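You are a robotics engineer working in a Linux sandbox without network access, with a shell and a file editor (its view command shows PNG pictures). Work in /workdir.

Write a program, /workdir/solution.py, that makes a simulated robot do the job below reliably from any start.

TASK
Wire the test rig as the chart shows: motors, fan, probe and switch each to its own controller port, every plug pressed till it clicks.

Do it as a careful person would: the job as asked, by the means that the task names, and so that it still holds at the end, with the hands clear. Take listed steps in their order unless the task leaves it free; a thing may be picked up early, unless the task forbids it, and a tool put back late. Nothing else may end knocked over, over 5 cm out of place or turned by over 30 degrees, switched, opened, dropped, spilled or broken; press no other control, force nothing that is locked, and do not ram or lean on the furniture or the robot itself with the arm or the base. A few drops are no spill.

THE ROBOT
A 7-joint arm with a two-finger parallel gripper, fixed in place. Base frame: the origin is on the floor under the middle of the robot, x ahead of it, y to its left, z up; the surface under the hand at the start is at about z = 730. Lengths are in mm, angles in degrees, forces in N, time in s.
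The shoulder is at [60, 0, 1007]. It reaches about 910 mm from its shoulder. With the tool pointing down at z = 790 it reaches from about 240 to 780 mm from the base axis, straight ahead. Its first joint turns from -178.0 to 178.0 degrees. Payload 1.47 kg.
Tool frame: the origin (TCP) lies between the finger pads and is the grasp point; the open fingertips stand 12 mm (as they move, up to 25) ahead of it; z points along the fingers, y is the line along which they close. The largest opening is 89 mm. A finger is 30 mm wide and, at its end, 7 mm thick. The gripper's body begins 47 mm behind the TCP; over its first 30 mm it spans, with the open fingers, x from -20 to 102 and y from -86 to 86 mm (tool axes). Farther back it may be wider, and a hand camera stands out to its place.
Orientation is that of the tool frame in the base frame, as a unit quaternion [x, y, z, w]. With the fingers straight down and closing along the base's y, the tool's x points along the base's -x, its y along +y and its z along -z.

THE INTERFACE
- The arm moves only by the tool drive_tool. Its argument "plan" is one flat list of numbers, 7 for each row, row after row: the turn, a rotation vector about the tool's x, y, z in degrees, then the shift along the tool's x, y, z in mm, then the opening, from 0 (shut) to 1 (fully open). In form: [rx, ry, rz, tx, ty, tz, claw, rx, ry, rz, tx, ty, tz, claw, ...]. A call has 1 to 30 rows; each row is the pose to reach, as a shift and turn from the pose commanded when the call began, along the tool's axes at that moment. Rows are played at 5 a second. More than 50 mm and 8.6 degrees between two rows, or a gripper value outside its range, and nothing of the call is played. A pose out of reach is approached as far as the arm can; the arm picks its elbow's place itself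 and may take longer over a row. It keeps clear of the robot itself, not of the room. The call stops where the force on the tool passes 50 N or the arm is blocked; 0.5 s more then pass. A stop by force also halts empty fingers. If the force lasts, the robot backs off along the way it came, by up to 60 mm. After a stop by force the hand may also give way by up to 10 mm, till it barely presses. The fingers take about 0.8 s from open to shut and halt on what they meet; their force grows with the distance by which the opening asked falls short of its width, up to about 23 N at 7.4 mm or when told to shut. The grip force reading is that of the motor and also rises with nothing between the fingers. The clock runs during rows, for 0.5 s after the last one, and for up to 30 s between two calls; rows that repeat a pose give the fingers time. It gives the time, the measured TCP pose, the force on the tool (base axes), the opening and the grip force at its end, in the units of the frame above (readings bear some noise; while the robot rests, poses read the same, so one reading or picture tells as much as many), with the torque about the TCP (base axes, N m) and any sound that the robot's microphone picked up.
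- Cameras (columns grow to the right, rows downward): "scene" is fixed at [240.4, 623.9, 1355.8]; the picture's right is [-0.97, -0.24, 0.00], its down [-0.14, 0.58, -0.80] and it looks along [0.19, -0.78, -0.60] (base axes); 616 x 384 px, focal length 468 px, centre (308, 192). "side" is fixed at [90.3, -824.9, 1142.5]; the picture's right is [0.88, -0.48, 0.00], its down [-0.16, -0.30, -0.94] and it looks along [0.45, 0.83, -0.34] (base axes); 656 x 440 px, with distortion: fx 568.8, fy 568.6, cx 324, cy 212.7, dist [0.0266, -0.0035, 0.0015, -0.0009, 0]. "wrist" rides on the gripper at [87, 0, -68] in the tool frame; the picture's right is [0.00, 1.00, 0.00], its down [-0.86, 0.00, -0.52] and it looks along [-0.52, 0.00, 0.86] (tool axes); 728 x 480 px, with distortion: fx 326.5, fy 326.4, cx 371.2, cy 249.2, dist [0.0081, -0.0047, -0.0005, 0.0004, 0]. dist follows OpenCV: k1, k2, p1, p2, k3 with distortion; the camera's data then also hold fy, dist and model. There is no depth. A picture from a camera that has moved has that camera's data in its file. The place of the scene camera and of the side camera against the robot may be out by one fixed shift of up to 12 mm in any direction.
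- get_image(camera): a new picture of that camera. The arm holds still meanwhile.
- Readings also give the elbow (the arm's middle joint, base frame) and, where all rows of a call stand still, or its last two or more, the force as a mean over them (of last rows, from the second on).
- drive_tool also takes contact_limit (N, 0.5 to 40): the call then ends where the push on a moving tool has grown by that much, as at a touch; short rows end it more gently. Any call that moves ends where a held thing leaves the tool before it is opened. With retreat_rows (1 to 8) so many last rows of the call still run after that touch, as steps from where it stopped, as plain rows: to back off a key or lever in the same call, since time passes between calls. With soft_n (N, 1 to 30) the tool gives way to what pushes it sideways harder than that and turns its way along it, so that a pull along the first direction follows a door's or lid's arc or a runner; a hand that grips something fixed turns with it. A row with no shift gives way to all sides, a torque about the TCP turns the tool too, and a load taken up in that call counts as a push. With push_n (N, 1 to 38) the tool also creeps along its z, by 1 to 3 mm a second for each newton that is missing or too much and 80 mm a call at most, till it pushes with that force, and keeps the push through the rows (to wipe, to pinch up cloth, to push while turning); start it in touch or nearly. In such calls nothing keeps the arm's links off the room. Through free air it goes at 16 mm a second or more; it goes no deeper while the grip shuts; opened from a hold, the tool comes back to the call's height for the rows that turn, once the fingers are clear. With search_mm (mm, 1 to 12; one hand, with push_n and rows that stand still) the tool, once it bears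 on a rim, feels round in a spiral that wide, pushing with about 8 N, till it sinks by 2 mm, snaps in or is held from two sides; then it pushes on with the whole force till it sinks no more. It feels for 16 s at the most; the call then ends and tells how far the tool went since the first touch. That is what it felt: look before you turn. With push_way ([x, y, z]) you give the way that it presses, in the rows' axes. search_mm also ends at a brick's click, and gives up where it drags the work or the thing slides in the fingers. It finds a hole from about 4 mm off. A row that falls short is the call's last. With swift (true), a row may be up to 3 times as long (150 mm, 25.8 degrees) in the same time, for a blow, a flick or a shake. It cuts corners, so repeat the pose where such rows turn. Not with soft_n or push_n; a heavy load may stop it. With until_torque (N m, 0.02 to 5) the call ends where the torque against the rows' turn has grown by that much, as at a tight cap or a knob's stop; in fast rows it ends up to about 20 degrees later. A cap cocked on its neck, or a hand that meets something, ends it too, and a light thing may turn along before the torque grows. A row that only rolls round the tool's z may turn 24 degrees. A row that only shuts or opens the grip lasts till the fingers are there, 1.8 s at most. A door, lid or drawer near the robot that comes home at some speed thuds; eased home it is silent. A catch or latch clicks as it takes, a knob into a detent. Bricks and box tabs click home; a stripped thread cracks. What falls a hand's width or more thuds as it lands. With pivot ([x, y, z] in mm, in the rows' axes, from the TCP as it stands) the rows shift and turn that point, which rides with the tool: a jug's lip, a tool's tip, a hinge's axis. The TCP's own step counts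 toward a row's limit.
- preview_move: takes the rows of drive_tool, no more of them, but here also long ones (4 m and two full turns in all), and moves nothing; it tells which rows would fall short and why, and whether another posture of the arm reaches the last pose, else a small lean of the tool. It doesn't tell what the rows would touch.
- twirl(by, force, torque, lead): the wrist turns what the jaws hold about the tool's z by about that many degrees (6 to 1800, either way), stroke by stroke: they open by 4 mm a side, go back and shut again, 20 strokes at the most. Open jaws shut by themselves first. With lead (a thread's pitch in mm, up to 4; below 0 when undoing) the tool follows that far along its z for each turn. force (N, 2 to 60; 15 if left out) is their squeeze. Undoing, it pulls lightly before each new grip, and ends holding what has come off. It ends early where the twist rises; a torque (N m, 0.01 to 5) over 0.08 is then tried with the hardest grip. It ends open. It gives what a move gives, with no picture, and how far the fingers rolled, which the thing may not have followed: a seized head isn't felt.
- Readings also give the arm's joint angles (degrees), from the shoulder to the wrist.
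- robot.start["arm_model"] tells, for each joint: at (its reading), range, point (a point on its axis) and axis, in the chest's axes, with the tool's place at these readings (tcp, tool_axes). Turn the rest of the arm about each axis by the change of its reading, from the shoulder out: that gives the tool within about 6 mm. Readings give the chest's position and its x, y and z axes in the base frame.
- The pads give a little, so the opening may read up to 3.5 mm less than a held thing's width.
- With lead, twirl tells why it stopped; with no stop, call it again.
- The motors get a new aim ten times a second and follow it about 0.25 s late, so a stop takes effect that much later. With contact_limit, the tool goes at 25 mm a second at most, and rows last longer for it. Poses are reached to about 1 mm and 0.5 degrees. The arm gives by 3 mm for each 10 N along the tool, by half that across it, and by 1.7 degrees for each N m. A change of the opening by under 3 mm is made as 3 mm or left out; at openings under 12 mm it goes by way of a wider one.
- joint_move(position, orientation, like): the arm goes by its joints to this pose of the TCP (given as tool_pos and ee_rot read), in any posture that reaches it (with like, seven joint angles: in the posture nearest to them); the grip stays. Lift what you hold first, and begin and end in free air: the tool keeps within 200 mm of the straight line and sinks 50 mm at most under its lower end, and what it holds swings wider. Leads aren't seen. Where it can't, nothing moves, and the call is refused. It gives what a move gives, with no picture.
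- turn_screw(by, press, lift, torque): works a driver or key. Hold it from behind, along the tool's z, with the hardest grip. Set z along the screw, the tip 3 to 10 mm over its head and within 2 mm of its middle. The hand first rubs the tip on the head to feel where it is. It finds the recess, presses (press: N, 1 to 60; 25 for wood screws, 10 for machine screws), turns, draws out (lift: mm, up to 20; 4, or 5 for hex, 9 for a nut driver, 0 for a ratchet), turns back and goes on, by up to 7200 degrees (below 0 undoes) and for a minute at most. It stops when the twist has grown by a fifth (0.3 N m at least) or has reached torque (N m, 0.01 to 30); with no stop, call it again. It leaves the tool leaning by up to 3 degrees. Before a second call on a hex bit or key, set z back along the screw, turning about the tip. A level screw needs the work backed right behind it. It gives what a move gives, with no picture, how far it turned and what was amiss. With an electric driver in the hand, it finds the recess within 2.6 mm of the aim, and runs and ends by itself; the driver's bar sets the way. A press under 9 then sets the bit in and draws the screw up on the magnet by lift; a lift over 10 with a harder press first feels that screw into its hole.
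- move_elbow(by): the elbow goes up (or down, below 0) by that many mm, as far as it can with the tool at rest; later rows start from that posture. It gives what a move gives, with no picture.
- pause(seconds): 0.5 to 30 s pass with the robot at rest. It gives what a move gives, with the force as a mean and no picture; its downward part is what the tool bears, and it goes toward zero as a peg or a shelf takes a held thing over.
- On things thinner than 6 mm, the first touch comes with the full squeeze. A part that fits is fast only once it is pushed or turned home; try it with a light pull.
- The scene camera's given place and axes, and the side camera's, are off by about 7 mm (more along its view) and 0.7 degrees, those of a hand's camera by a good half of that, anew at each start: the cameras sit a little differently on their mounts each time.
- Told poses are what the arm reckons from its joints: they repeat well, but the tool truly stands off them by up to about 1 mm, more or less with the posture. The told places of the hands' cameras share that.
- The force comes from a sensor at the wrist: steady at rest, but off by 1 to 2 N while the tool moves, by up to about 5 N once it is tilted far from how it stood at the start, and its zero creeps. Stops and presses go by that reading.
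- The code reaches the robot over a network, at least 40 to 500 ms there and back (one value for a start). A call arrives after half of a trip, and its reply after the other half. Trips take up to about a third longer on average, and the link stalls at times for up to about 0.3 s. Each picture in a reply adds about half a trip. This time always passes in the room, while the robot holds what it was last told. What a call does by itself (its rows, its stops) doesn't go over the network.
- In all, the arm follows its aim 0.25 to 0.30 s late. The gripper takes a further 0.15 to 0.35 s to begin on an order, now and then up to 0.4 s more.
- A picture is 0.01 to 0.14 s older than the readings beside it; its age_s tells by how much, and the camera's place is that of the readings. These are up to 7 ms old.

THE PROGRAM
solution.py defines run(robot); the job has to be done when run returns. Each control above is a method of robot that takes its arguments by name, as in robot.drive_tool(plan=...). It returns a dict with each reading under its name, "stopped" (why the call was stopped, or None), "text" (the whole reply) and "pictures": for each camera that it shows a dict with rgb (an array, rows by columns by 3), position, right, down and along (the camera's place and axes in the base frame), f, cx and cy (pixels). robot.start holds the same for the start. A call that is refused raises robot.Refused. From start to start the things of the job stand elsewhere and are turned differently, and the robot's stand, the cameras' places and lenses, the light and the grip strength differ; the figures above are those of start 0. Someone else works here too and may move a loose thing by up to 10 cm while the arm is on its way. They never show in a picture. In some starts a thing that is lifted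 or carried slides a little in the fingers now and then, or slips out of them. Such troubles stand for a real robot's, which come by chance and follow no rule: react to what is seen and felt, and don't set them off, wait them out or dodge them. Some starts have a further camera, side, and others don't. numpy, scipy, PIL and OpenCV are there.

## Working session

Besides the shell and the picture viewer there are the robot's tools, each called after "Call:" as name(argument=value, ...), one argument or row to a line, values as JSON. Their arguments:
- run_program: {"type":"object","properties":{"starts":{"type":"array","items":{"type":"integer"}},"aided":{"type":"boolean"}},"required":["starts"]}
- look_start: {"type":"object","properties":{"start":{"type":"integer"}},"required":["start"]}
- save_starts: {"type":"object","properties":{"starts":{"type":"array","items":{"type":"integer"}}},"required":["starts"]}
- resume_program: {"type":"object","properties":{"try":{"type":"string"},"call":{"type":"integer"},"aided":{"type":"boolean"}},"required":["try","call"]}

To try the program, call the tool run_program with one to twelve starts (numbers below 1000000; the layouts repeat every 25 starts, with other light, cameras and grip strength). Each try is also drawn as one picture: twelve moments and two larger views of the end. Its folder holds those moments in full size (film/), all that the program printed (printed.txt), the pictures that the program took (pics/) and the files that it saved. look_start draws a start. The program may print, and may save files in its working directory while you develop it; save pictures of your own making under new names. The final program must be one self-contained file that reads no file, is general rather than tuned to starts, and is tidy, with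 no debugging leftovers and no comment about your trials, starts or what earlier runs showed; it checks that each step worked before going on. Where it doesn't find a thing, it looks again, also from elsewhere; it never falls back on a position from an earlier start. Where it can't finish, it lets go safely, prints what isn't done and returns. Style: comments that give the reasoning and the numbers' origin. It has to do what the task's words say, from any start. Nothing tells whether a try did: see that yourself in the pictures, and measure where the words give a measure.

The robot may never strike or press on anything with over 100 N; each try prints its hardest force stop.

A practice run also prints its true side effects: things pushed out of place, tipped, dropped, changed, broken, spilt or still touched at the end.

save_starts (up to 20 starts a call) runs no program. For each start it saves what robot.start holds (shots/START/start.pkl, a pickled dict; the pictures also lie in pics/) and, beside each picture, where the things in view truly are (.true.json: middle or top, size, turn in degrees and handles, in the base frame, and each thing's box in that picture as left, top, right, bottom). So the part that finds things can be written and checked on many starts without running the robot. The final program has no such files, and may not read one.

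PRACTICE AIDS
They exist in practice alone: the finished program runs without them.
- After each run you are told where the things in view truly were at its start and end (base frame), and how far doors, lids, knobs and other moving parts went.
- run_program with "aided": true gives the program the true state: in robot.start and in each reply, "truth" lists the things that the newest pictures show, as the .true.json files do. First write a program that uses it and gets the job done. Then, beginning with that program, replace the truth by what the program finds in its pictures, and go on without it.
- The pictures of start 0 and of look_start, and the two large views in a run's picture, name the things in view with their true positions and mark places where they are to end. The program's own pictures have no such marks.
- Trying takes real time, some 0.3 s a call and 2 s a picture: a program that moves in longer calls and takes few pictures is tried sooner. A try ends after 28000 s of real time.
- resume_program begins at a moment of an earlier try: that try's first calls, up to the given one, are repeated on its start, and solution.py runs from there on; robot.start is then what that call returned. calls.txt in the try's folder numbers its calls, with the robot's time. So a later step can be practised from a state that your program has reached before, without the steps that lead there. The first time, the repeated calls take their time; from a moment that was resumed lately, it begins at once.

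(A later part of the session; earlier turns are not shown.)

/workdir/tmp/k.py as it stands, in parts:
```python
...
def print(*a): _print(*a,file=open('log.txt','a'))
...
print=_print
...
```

```bash
cd /workdir; sed -n 1880,1900p runs/027_start91/log.txt | cut -c1-170; echo; sed -n 402,420p runs/031_start104/log.txt | cut -c1-170; echo; sed -n 255,280p runs/037_start116/log.txt | cut -c1-170; grep -n "passed its" runs/*/log.txt | cut -c1-170
```

```text
   t2256 [428.5 115.6 804.1] F [-4.3 -1.3  8.5] op 14.0 q [ -82   46   93  157 -104   47  -87]  
   press [-0.3  0.2] depth 1.1 push 8.4 []
   t2257 [429.5 115.7 803.2] F [-3.3 -1.7 11. ] op 14.0 q [ -81   46   93  156 -104   47  -87]  
   press [0.7 0.3] depth 2.0 push 10.9 []
   t2258 [430.4 115.4 802.4] F [-1.4 -1.7 14. ] op 14.0 q [ -81   46   92  156 -104   47  -87]  
   press [1.6 0. ] depth 2.8 push 13.9 []
   t2260 [430.3 115.3 802.2] F [-0.6 -1.8 15.8] op 14.0 q [ -81   46   92  156 -105   47  -87]  
   press [ 1.5 -0.1] depth 3.0 push 15.7 []
   t2261 [430.2 115.5 801.8] F [ 0.3 -1.4 19.3] op 14.0 q [ -81   46   92  156 -105   47  -87]  
   press [1.4 0.1] depth 3.4 push 19.2 []
   t2263 [430.5 115.5 800.9] F [ 1.9 -2.3 21.8] op 14.0 q [ -81   46   92  156 -105   47  -86]  
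   press [1.7 0.1] depth 4.3 push 21.7 []
   t2264 [430.5 115.6 800.5] F [ 2.9 -3.2 25.3] op 14.0 q [ -81   46   92  156 -105   47  -86]  
   press [1.7 0.2] depth 4.7 push 25.2 []
   t2266 [429.2 115.2 797.2] F [1.6 0.2 0.4] op 14.0 q [ -80   46   91  156 -105   46  -87] snap stopped in row 2: the force on the tool passed its
   press [ 0.4 -0.2] depth 8.0 push 0.3 ['snap']
  insertion True (-0.3, 0) 1
SEATED (0, 80, 40) 180
   t2268 [429.1 115.2 797.3] F [ 0.8 -0.1  0.4] op 24.1 q [ -81   46   91  156 -106   46  -87]  
   t2276 [429.4 115.7 980. ] F [ 0.8 -0.2 -0.4] op 24.1 q [ -97   58  130  150  -67   66 -112]  
   t2279 [429.4 115.7 979.8] F [ 0.8 -0.2 -0.4] op 0.0 q [ -97   58  130  150  -67   66 -112]  

   press [-0.6 -0. ] depth -0.1 push 2.3 []
   t483 [527.3 -13.7 802.9] F [-1.9 -0.1  3.8] op 13.9 q [-107  -29  113  140   97   19  104]  
   press [-0.7 -0.6] depth 0.9 push 3.9 []
   t484 [527.6 -13.4 802.8] F [-3.9  0.   9.3] op 13.9 q [-107  -29  113  140   96   19  105]  
   press [-0.4 -0.3] depth 1.0 push 9.4 []
  touch (-0.3, 0) depth 1.0 push 9.4
   t486 [527.5 -13.4 802.5] F [-5.5  0.4 11.5] op 13.9 q [-107  -30  114  140   98   19  104]  
   press [-0.5 -0.3] depth 1.3 push 11.6 []
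   t487 [528.2 -13.2 800.3] F [-4.8  0.9 12.5] op 13.9 q [-107  -30  114  140   98   19  103]  
   press [ 0.2 -0.1] depth 3.5 push 12.6 []
   t488 [528.6 -13.2 800.3] F [-4.   0.6 15. ] op 13.9 q [-107  -30  114  140   97   20  104]  
   press [ 0.6 -0.1] depth 3.5 push 15.1 []
   t490 [529.5 -13.  799.7] F [-3.5  0.2 18.3] op 13.9 q [-107  -30  114  140   98   20  104]  
   press [1.5 0.1] depth 4.1 push 18.4 []
   t491 [528.8 -12.9 797.3] F [ 1.6 -0.3  1. ] op 13.9 q [-108  -31  114  140   98   20  104] snap stopped in row 2: the force on the tool passed its
   press [0.8 0.2] depth 6.5 push 1.1 ['snap']
  insertion True (-0.3, 0) 1
SEATED (0, -48, 40) 180
   t493 [528.7 -12.9 797.4] F [ 0.3 -0.4  0.3] op 24.1 q [-108  -31  114  140   98   20  104]  

  grip early -0.7 high 2.5 roll 0 open 14.0
   t1572 [331.2 268.6 759. ] F [0.  3.6 1.1] op 14.0 q [  16   29    0  133   65   69 -161]  
   t1573 [332.6 268.  757.3] F [0.4 3.4 2.3] op 14.0 q [  16   29    0  133   64   69 -161]  
   t1574 [332.3 268.  756.8] F [0.8 2.5 5.9] op 14.0 q [  16   29    0  133   65   69 -162]  
   t1575 [332.4 268.9 756.8] F [0.7 0.6 9.2] op 14.0 q [  16   29    0  132   64   69 -162]  
   t1576 [332.3 269.  755.8] F [ 1.1  1.9 12.7] op 14.0 q [  16   29    0  133   65   69 -161]  
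   t1578 [332.1 269.  755.7] F [ 1.4  2.  17.1] op 14.0 q [  16   29    0  133   65   69 -162]  
  BED gap 0.8 force 16 open 14.0 -> 14.0
   t1579 [331.6 269.1 756. ] F [2.7 3.9 6.4] op 14.0 q [  16   29    0  133   65   68 -162]  
PIC 36
   band 0.4 0.98
   t1581 [328.1 268.7 799.2] F [0.2 3.6 0.8] op 14.0 q [  16   21    0  136   63   71 -156]  
   t1582 [331.8 269.1 801.2] F [0.  3.7 1. ] op 14.0 q [   6   21   10  136   60   68 -155]  
   t1584 [331.6 269.7 806. ] F [0.  1.6 0.5] op 14.0 q [  18    5   14  144   48   44 -131]  
   t1586 [331.8 269.3 806. ] F [ 0.3  0.1 -0.2] op 14.0 q [ 25   1  19 147   4  32 -82]  
   t1588 [331.1 269.5 806.2] F [ 0.2 -1.2 -0.9] op 14.0 q [ 34   9  23 136 -37  53 -39]  
   t1589 [331.7 269.1 806. ] F [-0.1 -1.  -1.1] op 14.0 q [ 44  25  25 124 -50  81 -22]  
   t1591 [333.9 270.9 810.6] F [ 0.8 -1.4  1.7] op 14.0 q [ 56  40  20 112 -55 102 -16]  the force on the tool passed its limit at 50 N (th
   t1593 [334.3 270.4 810.6] F [ 0.1 -0.7  0.4] op 23.1 q [ 55  40  20 112 -55 102 -16]  
   t1596 [334.2 270.3 859.5] F [ 0.3 -0.5 -1.3] op 23.1 q [ 55  33  21 113 -54 105 -20]  
   t1598 [334.3 270.4 859.5] F [ 0.2 -0.5 -1.1] op 17.2 q [ 55  33  21 113 -54 105 -20]  
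NOT EMPTY
   t1600 [334.3 270.4 859.5] F [ 0.2 -0.5 -1.2] op 26.8 q [ 55  33  21 113 -54 105 -20]  
   t1603 [334.3 270.1 919.8] F [ 0.  -0.2 -1.2] op 26.8 q [ 54  25  22 114 -53 109 -26]  
   t1605 [334.3 270.2 919.7] F [ 0.  -0.2 -1. ] op 10.4 q [ 54  26  22 114 -53 109 -26]  
NOT EMPTY
runs/017_start2/log.txt:1995:   t1960 [571.4 168.  798. ] F [-0.1  1.2  3.2] op 14.1 q [  36   21  -21  133  -41    2 -121]  stopped in row 2: the force on the tool passe
runs/017_start2/log.txt:2673:   t2520 [698.4 111.9 813.4] F [-0.6  0.   3.7] op 14.1 q [ -32   45   48  104  -74   32 -120]  stopped in row 1: the force on the tool passe
runs/017_start3/log.txt:109:   t90 [478.8 -94.8 797.4] F [1.3 0.4 1.1] op 14.0 q [-111  -25  104  147   99   24   88] snap stopped in row 2: the force on the tool passed 
runs/021_start21/log.txt:133:   t117 [478.8   6.  797. ] F [ 0.5 -0.3  0.1] op 13.9 q [-89 -32 102 149 104  21 103] snap stopped in row 2: the force on the tool passed it
runs/021_start24/log.txt:722:   t703 [423.8 -12.  797.5] F [ 1.5 -0.5  1.8] op 14.0 q [  69  -55  -90  161 -108   41 -113]  stopped in row 2: the force on the tool passed
runs/023_start26/log.txt:1771:   t1865 [572.  -14.9 798.6] F [-2.4  0.8  3.1] op 0.0 q [ 54  28 -49 132  85  14 112]  stopped in row 1: the force on the tool passed its
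runs/023_start34/log.txt:1620:   t1966 [578.9  66.1 797.7] F [1.5 0.9 0.7] op 14.0 q [ -39   25   40  130  -86   14 -103] snap stopped in row 2: the force on the tool pas
runs/027_start91/log.txt:1894:   t2266 [429.2 115.2 797.2] F [1.6 0.2 0.4] op 14.0 q [ -80   46   91  156 -105   46  -87] snap stopped in row 2: the force on the tool pas
runs/031_start104/log.txt:416:   t491 [528.8 -12.9 797.3] F [ 1.6 -0.3  1. ] op 13.9 q [-108  -31  114  140   98   20  104] snap stopped in row 2: the force on the tool p
runs/035_start0/log.txt:268:   t323 [477.8 -82.8 802.8] F [-1.8 -0.3  3.4] op 0.0 q [ 30  12 -40 135  12  38  71] pop stopped in row 2: the force on the tool passed its
runs/037_start116/log.txt:272:   t1591 [333.9 270.9 810.6] F [ 0.8 -1.4  1.7] op 14.0 q [ 56  40  20 112 -55 102 -16]  the force on the tool passed its limit at 50 N (th
```

```bash
cd /workdir; cat > tmp/seq.py <<'E'
import sys,re
def seq(run,s):
    L=[l.split() for l in open(f'/workdir/runs/{run}_start{s}/calls.txt')]
    L=[(int(l[0]),float(l[1]),l[3]) for l in L]
    return [(n,t,round(t-(L[i-1][1] if i else 0),1),k) for i,(n,t,k) in enumerate(L)]
if __name__=='__main__':
    Q=seq(*sys.argv[1:3]); lo,hi=map(float,sys.argv[3:5])
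    print(' '.join(f"{k[0]}{d}" if k[0]!='g' else f"[{n}]" for n,t,d,k in Q if lo<=t<=hi))
E
python tmp/seq.py 027 91 2240 2285; python tmp/seq.py 031 104 470 510; for s in 141 142 145; do echo; echo == $s; python tmp/seq.py 040 $s 0 9999; done
```

```text
d1.5 d1.3 d1.3 d1.4 d1.1 d1.2 d1.1 d1.3 d1.4 d1.3 d1.3 d1.4 d1.4 d1.4 d1.3 d1.4 d1.4 d1.4 d1.3 d1.7 d2.2 d8.2 d2.8 j2.2
d1.5 d1.4 d1.3 d1.1 d1.1 d1.1 d1.4 d1.3 d1.3 d1.3 d1.3 d1.4 d1.3 d1.3 d1.3 d1.3 d1.4 d2.2 d8.1 d2.1 j3.8 [247] j2.5

== 141
d2.4 j3.5 [3] j2.6 [5] j2.2 [7] j2.6 [9] j4.4 [11] j2.0 [13] j5.7 [15] j1.9 [17] j3.1 [19] j1.4 [21] j2.0 [23] j7.6 [25] j1.4 [27] j1.3 [29] d2.7 j1.9 [32] d2.8 d1.6 [35] d1.9 d2.6 d2.0 d2.7 d0.8 d1.6 d1.4 d1.6 d1.8 d2.6 d1.8 d1.9 d2.0 j1.9 j1.2 [51] j2.1 [53] j3.1 [55] j1.4 [57] j2.0 [59] j9.0 [61] j1.5 [63] j1.4 [65] d3.0 j4.5 [68] d2.8 d2.4 [71] d1.4 d1.9 d0.8 d2.0 [76] d1.6 j1.1 j1.9 j1.6 j1.4 j1.5 j1.9 d1.9 d2.0 d1.0 [87] d1.1 d1.0 d1.0 d1.0 d0.9 d0.8 d0.8 d1.0 d1.0 d1.0 d1.0 d1.0 d1.0 d1.0 d1.0 d1.1 d1.0 d2.2 d7.8 d2.0 j3.7 [109] j1.9 [111] j3.1 [113] j1.4 [115] j2.1 [117] j6.4 [119] j1.6 [121] j1.3 [123] d3.1 j3.1 [126] d2.8 d2.4 [129] d1.5 d2.0 d0.8 d1.8 d1.0 d1.0 d1.1 d1.0 d1.0 d1.0 d1.0 d1.0 d1.0 [143] d1.6 j0.8 j1.3 j1.2 j1.4 j1.4 j1.4 d6.0 d2.0 d1.0 [154] d1.2 d1.0 d1.0 d1.0 d1.0 d1.0 d0.8 d0.8 d0.8 d1.1 d1.0 d1.0 d1.0 d1.0 d1.0 d1.0 d1.0 d1.0 d1.0 d1.1 d2.2 d8.2 d2.0 j1.4 j1.9 j1.8 j1.2 [182] j2.4 [184] j3.1 [186] j1.4 [188] j2.1 [190] j9.0 [192] j1.5 [194] j1.5 [196] d4.8 j3.0 [199] d2.8 d1.9 [202] d2.0 d1.5 d2.6 d1.8 d2.7 d1.0 d1.6 d1.5 d1.6 d1.8 d2.6 d1.8 d1.8 d2.0 j2.3 [218] j1.4 [220] j1.2 [222] d2.9 j3.6 [225] d2.8 d2.4 [228] d1.3 d1.9 d0.8 d2.0 [233] d1.6 j1.1 j1.4 j1.7 j1.7 j1.8 d1.3 d1.2 d1.8 d2.0 d1.0 [245] d1.1 d1.0 d1.0 d1.1 d1.0 d0.8 d0.8 d1.0 d1.0 d1.0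 d1.0 d1.0 d1.0 d1.1 d1.0 d1.0 d1.0 d1.0 d1.0 d1.0 d2.2 d1.6 d0.9 d0.8 d2.6 d6.6 d2.0 j6.5 j1.3 [275] j1.9 [277] j3.1 [279] j1.4 [281] j2.1 [283] j8.9 [285] j2.0 [287] j1.8 [289] d3.5 j5.2 [292] d2.8 d2.4 [295] d1.4 d2.1 d0.8 d1.8 [300] d1.8 j1.3 j1.4 j1.2 d2.1 j1.5 j1.3 d4.9 d2.1 d1.0 [311] d1.2 d1.0 d1.0 d1.0 d1.0 d0.8 d0.8 d0.8 d1.0 d1.1 d1.0 d1.0 d1.0 d1.0 d1.0 d1.0 d1.0 d1.1 d1.0 d2.4 d7.1 d2.0 j3.8 [335] j2.1 [337] j3.0 [339] j1.4 [341] j2.1 [343] j7.2 [345] j1.5 [347] j1.4 [349] d2.8 j3.5 [352] d2.8 d2.4 [355] d1.4 d1.9 d0.8 d2.0 [360] d1.6 j0.9 j1.7 j2.0 j1.5 j1.6 j1.9 d1.7 d2.0 d1.0 [371] d1.2 d1.0 d1.0 d1.0 d1.0 d0.9 d1.1 d1.0 d1.0 d1.0 d1.0 d1.0 d1.0 d1.0 d1.0 d1.0 d2.2 d5.4 d1.6 d2.6 d2.0 j3.2 [394] j2.4 [396] j3.2 [398] j1.4 [400] j2.1 [402] j8.3 [404] j2.0 [406] j2.0 [408] d3.2 j1.7 [411] d2.8 d1.6 [414] d1.7 d2.6 d2.0 d2.7 d1.6 d7.3 d7.4 d7.3 d6.2 d4.1 d2.5 d1.9 d1.8 d2.0 j2.1 [430] j1.3 [432] j1.3 [434] d2.9 j1.8 j2.1 [438] d2.8 d2.4 [441] d1.4 d2.0 d0.8 d2.0 [446] d1.6 j0.9 j1.4 j1.6 j1.2 j1.6 j1.8 d6.0 d2.0 d1.0 [457] d1.2 d1.0 d1.0 d1.0 d1.0 d0.8 d0.8 d0.8 d1.0 d1.0 d1.1 d1.0 d1.0 d1.0 d1.0 d1.0 d1.0 d1.0 d2.3 d8.2 d2.0 j1.7 j3.4 j1.7 [482] j2.4 [484] j3.0 [486] j1.4 [488] j2.1 [490] j9.7 [492] d1.7 d1.7 [495] j1.6 [497] d5.9 j2.7 [500] d2.7 d1.6 [503] d1.8 d2.6 d2.0 d2.7 d0.8 d2.4 d2.5 d2.5 d1.8 d2.6 d2.0 d1.8 d2.0 j2.2 [518] j1.7 [520] j1.6 [522] d3.6 j2.8 [525] d2.7 d1.7 [528] d1.8 d2.6 d2.0 d2.7 d1.2 d1.2 d1.2 d1.2 d1.9 d2.5 d1.8 d1.8 d2.0 j4.0 [543] j1.6 [545] j1.5 [547] d3.0 j5.1 [550] d2.8 d2.4 [553] d1.4 d2.0 d0.8 d2.0 [558] d1.6 j1.1 j1.4 j1.7 j1.7 j1.5 j1.7 d1.8 d2.0 d1.0 [569] d1.2 d1.0 d1.0 d1.0 d0.8 d0.8 d1.0 d1.0 d1.1 d1.0 d1.0 d1.0 d1.0 d1.0 d1.0 d1.0 d1.2 d1.9 d7.9 d1.8 j3.6 [591] j2.0 [593] j3.1 [595] j1.4 [597] j2.0 [599] j6.4 [601] d2.1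 [603] j1.4 [605] d2.9 j3.3 [608] d2.7 d2.5 [611] d1.4 d2.1 d0.8 d1.8 [616] d1.5 j1.0 j1.3 j1.3 d1.8 d2.4 j1.4 d6.0 d2.0 d1.0 [627] d1.2 d1.0 d1.0 d1.0 d1.0 d1.0 d1.0 d1.0 d0.8 d0.9 d0.8 d0.8 d1.0 d1.0 d1.0 d1.0 d1.0 d1.0 d1.1 d1.0 d1.0 d1.0 d1.0 d2.7 d8.2 d1.8 j1.7 j3.6 j1.7 [657] j2.3 [659] j3.1 [661] j1.3 [663] j2.1 [665] j6.7 [667] j1.5 [669] j1.5 [671] d3.4 j1.7 [674] d3.0 d1.6 [677] d1.6 d2.6 d2.0 d4.3 d4.9 d4.7 d4.8 d4.9 d4.8 d3.4 d2.7 d1.8 d1.8 d2.0 j2.5 [693] j2.5 [695] j3.1 [697] j1.4 [699] j2.0 [701] j8.3 [703] j1.8 [705] j1.3 [707] d3.2 j3.1 [710] d2.8 d1.6 [713] d1.7 d2.8 d1.8 d2.8 d0.8 d1.5 d1.6 d1.6 d1.8 d2.7 d2.0 d1.9 d2.0 j3.5 [728] j1.5 [730] j1.4 [732] d2.8 j5.2 [735] d2.8 d2.4 [738] d1.3 d2.0 d0.8 d2.0 [743] d1.7 j1.3 j1.5 j1.6 j1.4 j1.5 j1.4 d1.8 d2.0 d1.0 [754] d1.2 d1.0 d1.0 d1.0 d1.0 d0.8 d0.8 d1.1 d1.0 d1.0 d1.0 d1.0 d1.0 d1.0 d1.0 d1.0 d1.1 d2.2 d7.8 d2.0 j1.8 j4.5 j1.7 [778] j1.9 [780] j3.1 [782] j1.4 [784] j2.1 [786] j7.3 [788] j1.5 [790] j1.4 [792] d2.9 j3.0 [795] d2.8 d2.4 [798] d1.4 d2.0 d0.9 d2.0 d1.0 d1.0 d1.0 d1.0 d1.0 d1.0 d1.0 d1.0 d1.0 d1.1 [813] d1.6 j0.9 j1.2 j1.3 j1.4 j1.3 j1.2 d4.9 d2.1 d1.0 [824] d1.2 d1.0 d1.0 d1.0 d1.0 d0.8 d0.8 d0.9 d1.1 d1.0 d1.0 d1.0 d1.0 d1.0 d1.0 d1.0 d1.0 d1.0 d1.0 d2.3 d7.1 d2.0 j1.7 j3.3 j1.7 [850] j2.4 [852] j3.0 [854] j1.4 [856] j2.0 [858] j7.3 j2.1 [861] j1.3 [863] j1.5 [865] d4.0 j1.4 [868] d2.8 d1.6 [871] d1.7 d2.6 d2.2 d4.3 d5.1 d5.0 d5.5 d5.6 d5.5 d3.4 d2.7 d1.8 d1.8 d2.0 j2.2 [887] j2.0 [889] j3.1 [891] j1.4 [893] j2.1 [895] j7.6 [897] j1.6 [899] j1.8 [901] d4.0 j2.7 [904] d2.8 d1.6 [907] d1.8 d2.6 d2.1 d2.7 d0.8 d1.4 d1.4 d1.4 d1.8 d2.5 d2.1 d1.8 d2.0 j2.6 [922] j1.4 [924] j1.6 [926] d3.8 j2.4 [929] d2.8 d1.8 [932] d1.7 d2.6 d2.0 d2.7 d1.2 d1.0 d1.2 d1.0 d1.8 d2.5 d1.8 d1.8 d1.8 j3.7 [947] j1.4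 [949] j1.5 [951] d2.7 j4.9 [954] d2.9 d2.4 [957] d1.5 d2.0 d0.8 d2.0 [962] d1.6 j0.9 j2.1 j3.0 j2.2 j1.3 j1.4 j1.4 d1.8 d2.0 d1.0 [974] d1.2 d1.0 d1.0 d1.0 d1.3 d1.2 d1.0 d1.2 d1.6 d2.2 d1.2 d1.0 d1.0 d1.0 d1.0 d1.0 d1.0 d1.0 d0.8 d0.8 d0.9 d1.1 d1.0 d1.0 d1.0 d1.0 d1.0 d1.0 d1.0 d1.0 d1.2 d2.2 d7.8 d2.2 j3.3 [1010] j2.1 [1012] j3.1 [1014] j1.4 [1016] j2.2 [1018] j6.8 [1020] j2.4 [1022] j1.2 [1024] d2.6 j1.3 d2.3 d1.7 d1.8 d3.0 [1031] d2.8 d2.4 [1034] d1.3 d2.0 d0.8 d2.0 d1.0 d1.0 d1.0 d1.1 d1.0 d1.0 d1.0 d1.0 [1047] d1.7 j1.1 j1.5 j1.6 j1.6 j1.7 j1.8 d5.0 d2.0 d1.0 [1058] d1.2 d1.0 d1.0 d1.0 d1.0 d1.2 d1.4 d2.2 d1.0 d1.0 d1.1 d1.0 d1.0 d1.0 d0.8 d1.6 d0.8 d1.0 d1.0 d1.0 d1.0 d1.1 d1.0 d1.0 d1.0 d1.0 d1.0 d2.2 d7.1 d1.8 j3.5 [1090] j2.4 [1092] j3.0 [1094] j1.4 [1096] j2.1 [1098] j7.4

== 142
d2.5 j3.4 [3] j2.7 [5] j2.4 [7] j2.8 [9] j4.6 [11] j2.3 [13] j6.1 [15] j2.2 [17] j3.4 [19] j1.6 [21] j2.4 [23] j7.8 [25] j1.7 [27] j1.8 [29] d3.3 j3.7 [32] d3.2 d2.5 [35] d1.7 d2.0 d1.0 d2.2 [40] d1.8 j1.1 j1.7 j2.0 j1.8 j1.8 j2.1 d1.9 d2.2 d1.2 [51] d1.4 d1.2 d1.2 d1.1 d1.2 d0.9 d1.2 d1.2 d1.1 d1.2 d1.2 d1.2 d1.1 d1.2 d2.4 d5.5 d1.6 d2.8 d2.2 j3.3 [72] j2.6 [74] j3.3 [76] j1.7 [78] j2.3 [80] j8.2 [82] j1.8 [84] j1.9 [86] d3.6 j2.1 [89] d3.1 d1.9 [92] d2.0 d2.7 d2.2 d2.8 d1.8 d7.4 d7.3 d7.3 d6.8 d4.8 d2.8 d2.0 d2.0 d2.1 j2.3 [108] d2.4 [110] j1.5 [112] d3.1 j2.3 j2.3 [116] d3.1 d2.5 [119] d1.6 d2.2 d0.9 d2.2 d1.2 d1.1 d1.2 d1.2 d1.2 d1.1 d1.2 d1.2 d1.1 [133] d1.8 j1.1 j1.5 j1.7 j1.4 j1.9 j1.8 d6.2 d2.2 d1.1 [144] d1.4 d1.1 d1.2 d1.2 d1.1 d1.0 d1.0 d0.9 d1.2 d1.2 d1.2 d1.1 d1.2 d1.2 d1.2 d1.1 d1.2 d2.4 d8.3 d2.2 j2.1 j3.7 j1.9 [168] j2.6 [170] j3.3 [172] j1.6 [174] j2.3 [176] j7.8 [178] j1.7 [180] j1.7 [182] d3.4 j3.6 [185] d3.0 d2.6 [188] d1.6 d2.0 d1.0 d2.0 [193] d2.2 d1.1 d2.1 d1.0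 d2.0 [199] d1.8 j1.2 j1.6 j1.8 j1.8 j1.8 j1.9 d2.0 d2.2 d1.1 [210] d1.3 d1.2 d1.2 d1.2 d0.9 d1.0 d1.0 d1.2 d1.1 d1.2 d1.2 d1.1 d1.2 d1.2 d1.2 d1.1 d1.5 d2.0 d9.0 d2.2 j3.1 j2.3 [233] j2.2 [235] j3.3 [237] j1.6 [239] j2.3 [241] j8.6 [243] j1.7 [245] j1.7 [247] d3.9 j1.8 [250] d3.0 d2.0 [253] d2.1 d2.7 d2.2 d2.9 d0.9 d1.8 d1.8 d1.8 d6.1 d4.3 d2.8 d2.0 d1.9 d2.0 j1.7 [269] j2.3 [271] j2.1 [273] d3.3 j5.4 [276] d3.1 d2.6 [279] d1.7 d1.9 d1.0 d2.2 [284] d1.9 j1.4 j1.7 j1.8 j1.8 j2.0 j1.8 d6.1 d2.2 d1.1 [295] d1.4 d1.2 d1.1 d1.2 d1.2 d1.1 d1.2 d1.0 d1.0 d0.9 d1.2 d1.2 d1.2 d1.1 d1.2 d1.2 d1.0 d0.9 d1.0 d1.2 d1.2 d1.1 d1.2 d1.2 d0.9 d1.0 d1.0 d1.2 d1.1 d1.2 d1.2 d1.1 d1.2 d1.0 d1.0 d1.1 d1.2 d1.2 d1.1 d1.2 d1.0 d0.9 d1.2 d1.2 d1.1 d1.2 d1.2 d1.1 d1.2 d1.0 d1.0 d0.9 d1.2 d1.2 d1.2 d1.1 d1.2 d1.2 d1.1 d1.2 d1.2 d1.2 d1.1 d1.2 d2.6 d8.3 d2.2 j4.0 [364] j2.1 [366] j3.3 [368] j1.6 [370] j2.3 [372] j9.9 [374] j2.6 [376] j1.6 [378] d3.3 j3.9 [381] d3.1 d2.5 [384] d1.6 d2.0 d1.0 d2.1 [389] d1.8 j1.1 j1.6 j1.6 j1.8 j1.8 j1.9 d2.0 d2.2 d1.2 [400] d1.4 d1.1 d1.2 d1.2 d1.2 d0.9 d1.0 d1.0 d1.2 d1.1 d1.2 d1.2 d1.2 d1.1 d1.2 d1.2 d1.1 d2.4 d8.0 d2.0 j3.5 [422] j2.1 [424] j3.3 [426] j1.7 [428] j2.3 [430] j7.4 [432] j1.8 [434] j1.6 [436] d3.1 j3.4 [439] d3.1 d2.6 [442] d1.8 d2.2 d1.0 d2.2 [447] d1.9 j1.0 j1.4 j1.6 j1.3 j2.1 j1.8 d6.2 d2.2 d1.1 [458] d1.4 d1.1 d1.2 d1.2 d1.2 d1.1 d1.0 d1.0 d0.9 d1.0 d1.2 d1.2 d1.1 d1.2 d1.2 d1.2 d1.1 d1.2 d1.2 d1.2 d1.1 d2.4 d8.4 d2.2 j1.9 j3.7 j1.9 [486] j2.5 [488] j3.3 [490] j1.6 [492] j2.3 [494] j9.2 [496] j2.4 [498] j2.2 [500] d3.5 j3.6 [503] d3.0 d2.6 [506] d1.7 d2.0 d1.0 d2.2 [511] d1.9 j1.1 j1.8 j1.4 j1.7 j1.7 j2.1 d1.9 d2.2 d1.2 [522] d1.4 d1.2 d1.2 d1.1 d1.2 d1.2 d1.0 d0.9 d1.0 d1.2 d1.1 d1.2 d1.2 d1.1 d1.2 d1.2 d1.2 d2.4 d7.9 d2.2 j3.5 [544] j2.3 [546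] j3.3 [548] j1.6 [550] j2.3 [552] j7.6 [554] d1.8 d1.6 [557] j1.6 [559] d2.9 j3.6 [562] d3.0 d2.6 [565] d1.7 d2.2 d1.0 d2.2 [570] d1.9 j1.0 j1.5 j1.5 j1.5 d2.0 d1.7 j1.9 d5.0 d2.2 d1.2 [582] d1.4 d1.1 d1.2 d1.2 d1.2 d0.9 d1.0 d1.0 d1.1 d1.2 d1.2 d1.2 d1.1 d1.2 d1.0 d0.9 d1.2 d1.2 d1.1 d1.2 d1.2 d1.2 d1.1 d1.2 d1.2 d1.1 d1.2 d1.2 d1.2 d1.1 d1.2 d1.2 d1.2 d1.3 d1.4 d1.4 d1.3 d1.2 d1.2 d1.2 d1.1 d1.2 d1.2 d1.0 d0.9 d1.0 d1.0 d1.2 d1.1 d1.2 d1.2 d1.1 d1.2 d1.2 d1.2 d1.1 d1.2 d2.8 d7.3 d2.2 j2.0 j4.0 j1.8 [646] j2.5 [648] j3.4 [650] j1.6 [652] j2.3 [654] j7.3 [656] j2.3 [658] j3.4 [660] d4.2 j1.5 [663] d3.1 d1.9 [666] d2.0 d2.7 d2.0 d4.5 d5.4 d5.4 d5.1 d5.2 d5.1 d3.6 d2.9 d2.0 d2.1 d2.1 j2.5 [682] j2.6 [684] j3.4 [686] j1.6 [688] j2.4 [690] j9.1 [692] j2.1 [694] j1.6 [696] d3.1 j3.9 [699] d3.0 d2.6 [702] d1.6 d2.0 d1.0 d2.1 [707] d1.8 j1.0 j1.6 j1.4 j1.6 j1.5 j1.9 d2.1 d2.1 d1.2 [718] d1.4 d1.1 d1.2 d1.2 d1.0 d0.9 d1.1 d1.2 d1.1 d1.2 d1.2 d1.1 d1.2 d1.2 d1.2 d1.1 d1.2 d2.4 d8.0 d2.2 j3.4 [740] j2.2 [742] j3.3 [744] j1.7 [746] j2.3 [748] j6.7 [750] j1.8 [752] j1.6 [754] d3.2 j2.5 [757] d3.2 d1.9 [760] d2.0 d3.1 d2.2 d2.9 d1.1 d2.3 d2.2 d2.3 d6.8 d4.5 d2.9 d2.0 d1.9 d2.2 j2.3 [776] d2.5 [778] j1.7 [780] d3.1 j2.1 j2.2 d2.2 d2.0 d2.2 j2.7 [788] d3.2 d2.6 [791] d2.3 d1.4 d2.2 d0.9 d2.0 d1.8 d1.2 d1.1 d1.2 d1.2 d1.2 d1.1 d1.2 [805] d1.9 j1.1 j1.6 j1.6 j1.4 j1.9 j1.8 d5.1 d2.2 d1.1 [816] d1.4 d1.2 d1.2 d1.1 d1.2 d1.2 d1.1 d1.0 d1.0 d1.0 d1.1 d2.0 d1.2 d1.1 d1.2 d1.2 d1.2 d1.1 d1.2 d1.2 d1.2 d1.1 d2.4 d7.3 d1.9 j1.9 j3.8 j1.8 [845] j2.7 [847] j3.4 [849] j1.6 [851] j2.3 [853] j8.2 j1.4 [856] j2.3 [858] j1.7 j2.4 [861] d4.0 j1.5 [864] d3.2 d2.0 [867] d2.0 d2.7 d2.4 d4.4 d3.9 d3.8 d6.0 d6.1 d6.0 d3.6 d2.6 d2.0 d2.0 d2.1 j2.5 [883] j2.2 [885] j3.3 [887] j1.8 [889] j2.4 [891] j10.9 [893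] j1.7 [895] j1.8 [897] d3.5 j5.0 [900] d3.0 d2.6 [903] d1.6 d2.1 d0.9 d2.2 [908] d1.8 j1.1 j1.9 j2.2 j1.7 j1.7 j1.8 d1.9 d2.2 d1.2 [919] d1.4 d1.2 d1.2 d1.1 d1.2 d1.2 d1.0 d0.9 d1.2 d1.2 d1.2 d1.1 d1.2 d1.2 d1.1 d1.2 d2.4 d8.0 d2.0 j3.3 [940] j2.1 [942] j3.4 [944] j1.7 [946] j2.5 [948] j8.3 [950] j1.8 [952] j1.7 [954] d3.4 j2.4 [957] d3.1 d2.0 [960] d2.0 d3.1 d2.2 d2.8 d1.2 d1.7 d1.7 d1.7 d6.4 d4.3 d2.8 d1.9 d2.0 d2.2 j2.5 [976] j1.9 [978] j1.6 [980] d3.3 j1.7 j3.3 [984] d3.2 d2.5 [987] d2.0 d1.4 d2.2 d1.0 d2.2 d1.7 d1.2 d1.2 d1.2 d1.1 d1.2 d1.2 d1.2 [1001] d2.0 j1.0 j1.6 j1.6 j1.3 j1.9 j1.9 d5.0 d2.2 d1.1 [1012] d1.4 d1.2 d1.2 d1.1 d1.2 d1.2 d1.2 d0.9 d1.2 d1.2 d1.2 d1.1 d1.2 d1.2 d1.2 d1.1 d1.2 d1.2 d1.2 d1.1 d1.2 d1.2 d2.3 d7.3 d2.2 j2.1 j4.0 j1.8 [1041] j2.6 [1043] j3.3 [1045] j1.7 [1047] j2.5 [1049] j8.5

== 145
d2.4 j3.5 [3] j2.5 [5] j2.2 [7] j2.6 [9] j4.4 [11] j2.0 [13] j5.9 [15] j1.9 [17] j3.1 [19] j1.4 [21] j2.1 [23] j6.9 [25] j1.5 [27] j1.4 [29] d3.1 j3.3 [32] d2.9 d2.4 [35] d1.5 d2.0 d0.8 d2.0 [40] d1.6 j0.9 j1.7 j2.0 j1.5 j1.6 j1.8 d1.8 d2.1 d1.0 [51] d1.2 d1.0 d1.1 d1.0 d1.0 d1.0 d0.9 d0.8 d1.1 d1.0 d1.0 d1.0 d1.1 d1.0 d1.1 d1.0 d1.0 d1.1 d2.2 d8.3 d2.0 j2.9 j2.3 [75] j1.9 [77] j3.0 [79] j1.4 [81] j2.1 [83] j7.6 [85] j1.7 [87] j1.6 [89] d3.5 j2.0 [92] d2.8 d1.8 [95] d1.7 d2.6 d2.1 d2.7 d1.6 d7.5 d7.4 d7.5 d6.6 d4.5 d2.7 d1.9 d1.8 d2.0 j2.1 [111] d2.1 [113] j1.3 [115] d3.1 j1.3 j3.4 [119] d2.8 d2.5 [122] d1.4 d2.1 d0.9 d1.8 [127] d1.7 j1.0 j1.4 j1.5 j1.3 j1.7 j1.8 d6.0 d2.0 d1.1 [138] d1.2 d1.0 d1.0 d1.1 d0.8 d1.0 d0.8 d1.1 d1.0 d1.0 d1.0 d1.1 d1.0 d1.1 d1.0 d1.0 d1.0 d1.1 d1.0 d1.0 d2.3 d8.3 d1.8 j1.8 j4.6 j1.7 [165] j2.4 [167] j3.2 [169] j1.6 [171] j2.1 [173] j7.5 [175] j1.6 [177] j1.5 [179] d4.2 j2.6 [182] d2.8 d1.6 [185] d1.7 d2.7 d2.0 d2.7 d0.9 d1.6 d1.6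 d1.6 d1.9 d2.5 d2.0 d1.9 d2.0 j3.2 [200] j1.5 [202] j1.3 [204] d2.9 j3.4 [207] d2.8 d2.5 [210] d1.4 d2.0 d0.8 d2.1 [215] d1.6 j1.2 j2.0 j2.1 j1.4 j1.4 j1.5 j1.6 d1.9 d2.0 d1.0 [227] d1.3 d1.0 d1.0 d1.0 d0.9 d0.8 d1.1 d1.0 d1.0 d1.1 d1.0 d1.0 d1.1 d1.0 d2.2 d9.0 d1.8 j3.0 j2.2 [247] j1.9 [249] j3.2 [251] j1.4 [253] j2.1 [255] j9.5 [257] j2.3 [259] j2.0 [261] d4.1 j1.6 [264] d2.8 d1.8 [267] d2.1 d1.5 d2.6 d2.1 d2.7 d1.4 d6.9 d6.9 d6.9 d6.7 d4.5 d2.6 d1.8 d1.8 d2.1 j2.0 [284] d2.1 [286] j1.4 [288] d3.9 j1.3 j3.7 j1.3 [293] d2.8 d2.5 [296] d1.4 d2.0 d0.9 d1.8 d1.0 d1.1 d1.0 d1.0 d1.1 d1.0 d1.0 [308] d1.7 j1.0 j1.4 j1.4 j1.3 j1.6 j1.5 d6.1 d2.0 d1.0 [319] d1.2 d1.1 d1.0 d1.0 d1.0 d1.1 d1.0 d0.8 d0.9 d1.1 d1.0 d1.0 d1.1 d1.0 d1.1 d1.0 d1.0 d1.1 d1.0 d1.0 d2.3 d8.2 d1.8 j1.4 j2.0 j1.9 j1.3 [347] j2.3 [349] j3.1 [351] j1.5 [353] j2.1 [355] j7.5 [357] j1.6 [359] j1.3 [361] d3.8 j2.9 [364] d2.9 d1.8 [367] d1.8 d2.7 d2.0 d2.7 d0.8 d1.6 d1.6 d1.6 d2.0 d2.6 d1.8 d1.8 d2.1 j2.8 [382] j1.7 [384] j1.6 [386] d4.1 j2.6 [389] d2.8 d1.7 [392] d1.7 d3.1 d2.0 d2.7 d1.3 d1.2 d1.2 d1.3 d1.8 d2.5 d1.8 d1.9 d2.0 j3.9 [407] j1.9 [409] j1.7 [411] d3.3 j5.2 [414] d2.9 d2.4 [417] d1.4 d2.0 d0.8 d2.0 [422] d1.6 j1.0 j1.7 j1.9 j1.5 j1.7 j1.9 d1.8 d2.1 d1.0 [433] d1.2 d1.0 d1.0 d1.1 d0.8 d0.9 d1.1 d1.0 d1.0 d1.1 d1.0 d1.0 d1.0 d1.1 d2.2 d7.9 d1.8 j3.7 [452] j1.9 [454] j3.1 [456] j1.4 [458] j2.1 [460] d7.1 d1.3 [463] d1.6 [465] j1.8 [467] d2.9 j3.1 [470] d2.8 d2.5 [473] d1.4 d1.9 d0.9 d1.8 [478] d1.8 j0.9 j1.4 j1.2 j1.4 d1.5 d1.6 j1.4 d6.1 d2.0 d1.0 [490] d1.2 d1.0 d1.1 d1.1 d1.1 d1.0 d0.9 d0.8 d0.8 d1.1 d1.0 d1.0 d1.1 d1.0 d1.0 d1.1 d1.0 d1.0 d1.0 d1.1 d2.2 d8.3 d1.8 j1.9 j3.8 j1.7 [517] j2.3 [519] j3.1 [521] j1.4 [523] j2.1 [525] j8.1 [527] j1.5 [529] j1.3 [531] d2.7 j3.5 [534] d2.8 d2.5 [537] d1.4 d2.0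 d0.8 d2.0 [542] d1.7 j1.0 j1.5 j1.3 j1.4 j1.7 j1.9 d1.8 d2.0 d1.0 [553] d1.3 d1.0 d1.0 d1.1 d0.8 d0.8 d1.0 d1.0 d1.1 d1.0 d1.2 d1.1 d1.0 d1.0 d1.1 d1.0 d1.8 d7.9 d2.0 j3.4 [574] j1.9 [576] j3.1 [578] j1.4 [580] j2.1 [582] j5.8 [584] j1.5 [586] j1.5 [588] d2.8 j3.0 [591] d2.8 d2.4 [594] d1.6 d2.1 d0.8 d2.0 [599] d1.7 j0.8 j1.3 j1.4 j1.4 j1.7 j1.7 d4.8 d1.9 d1.0 [610] d1.2 d1.0 d1.0 d1.1 d1.0 d0.8 d0.9 d0.8 d1.0 d1.1 d1.1 d1.0 d1.0 d1.1 d1.1 d1.1 d1.0 d1.0 d1.1 d1.0 d2.8 d7.1 d1.8 j1.4 j2.2 j2.1 j1.3 [638] j2.3 [640] j3.2 [642] j1.4 [644] j2.2 [646] j6.2 [648] j1.4 [650] j1.6 [652] d3.1 j1.4 [655] d2.8 d1.6 [658] d1.8 d2.6 d2.0 d4.3 d4.3 d4.3 d5.2 d5.2 d5.2 d3.4 d2.6 d1.8 d2.0 d2.0 j2.5 [674] j1.7 [676] j2.2 [678] j1.4 [680] j2.1 [682] j7.9 [684] j1.8 [686] j1.3 [688] d3.1 j5.0 [691] d2.8 d2.4 [694] d1.4 d1.9 d0.9 d2.0 [699] d1.6 j1.0 j1.5 j1.7 j1.8 j1.5 j1.9 d1.8 d2.0 d1.1 [710] d1.2 d1.0 d1.1 d1.0 d0.8 d0.8 d1.1 d1.0 d1.0 d1.1 d1.0 d1.0 d1.1 d1.0 d1.0 d1.0 d2.7 d7.8 d2.1 j3.3 [731] j2.2 [733] j3.2 [735] j1.4 [737] j2.1 [739] j6.7 [741] j1.4 [743] j1.4 [745] d3.2 j2.6 [748] d2.8 d1.8 [751] d1.7 d2.9 d2.1 d2.7 d1.0 d2.1 d2.1 d2.1 d6.6 d4.5 d2.8 d1.8 d1.8 d2.1 j2.1 [767] d2.2 [769] j1.4 [771] d3.0 j3.7 [774] d2.9 d2.4 [777] d1.9 d1.3 d1.9 d0.9 d1.8 d1.6 d1.1 d1.0 d1.0 d1.1 d1.0 d1.0 d1.1 d1.0 [792] d1.8 j1.2 j1.7 j1.2 j1.4 j1.5 j1.6 d4.9 d2.1 d1.0 [803] d1.2 d1.0 d1.1 d1.0 d0.8 d0.8 d0.9 d1.0 d1.0 d1.1 d1.0 d1.0 d1.1 d1.0 d1.0 d1.0 d1.1 d1.1 d2.3 d7.1 d2.0 j2.4 [826] j2.4 [828] j3.1 [830] j1.4 [832] j2.1 [834] j7.6 j2.0 [837] j1.5 [839] j1.4 [841] d4.0 j1.3 [844] d2.8 d1.9 [847] d1.8 d2.6 d2.0 d4.3 d4.6 d4.7 d5.6 d5.6 d5.6 d3.4 d2.7 d1.8 d1.9 d1.8 j2.5 [863] j2.0 [865] j3.2 [867] j1.4 [869] j2.1 [871] j9.9 [873] j1.6 [875] j1.6 [877] d2.9 j5.0 [880] d2.9 d2.4 [883] d1.4 d2.0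 d0.9 d2.0 [888] d1.7 j0.9 j1.8 j2.0 j1.5 j1.7 j1.6 d1.8 d2.1 d1.0 [899] d1.2 d1.1 d1.0 d1.1 d1.0 d0.8 d1.0 d1.1 d1.0 d1.0 d1.1 d1.0 d1.0 d1.1 d1.0 d1.1 d1.1 d2.2 d7.9 d1.9 j3.2 [921] j1.9 [923] j3.1 [925] j1.4 [927] j2.1 [929] j6.8 [931] j1.7 [933] j1.5 [935] d3.2 j2.3 [938] d3.0 d1.6 [941] d1.8 d2.7 d2.0 d2.7 d1.0 d1.7 d1.6 d1.6 d6.2 d4.2 d2.7 d1.9 d1.8 d2.0 j2.4 [957] j1.7 [959] j1.4 [961] d3.0 j1.3 d2.4 d1.8 d2.1 d2.2 j2.7 [969] d2.9 d2.4 [972] d2.2 d1.2 d2.0 d0.9 d1.8 d1.6 d1.0 d1.1 d1.0 d1.1 d1.0 d1.0 d1.1 [986] d1.7 j0.9 j1.5 j1.4 j1.2 j1.8 j1.8 d4.9 d2.1 d1.0 [997] d1.3 d1.0 d1.0 d1.0 d1.1 d1.0 d0.8 d0.9 d0.8 d1.1 d1.0 d1.0 d1.1 d1.0 d1.0 d1.1 d1.0 d1.0 d1.1 d1.2 d1.0 d2.3 d7.1 d2.0 j1.9 j3.4 j1.7 [1025] j2.4 [1027] j3.1 [1029] j1.5 [1031] j2.1 [1033] j7.8
```

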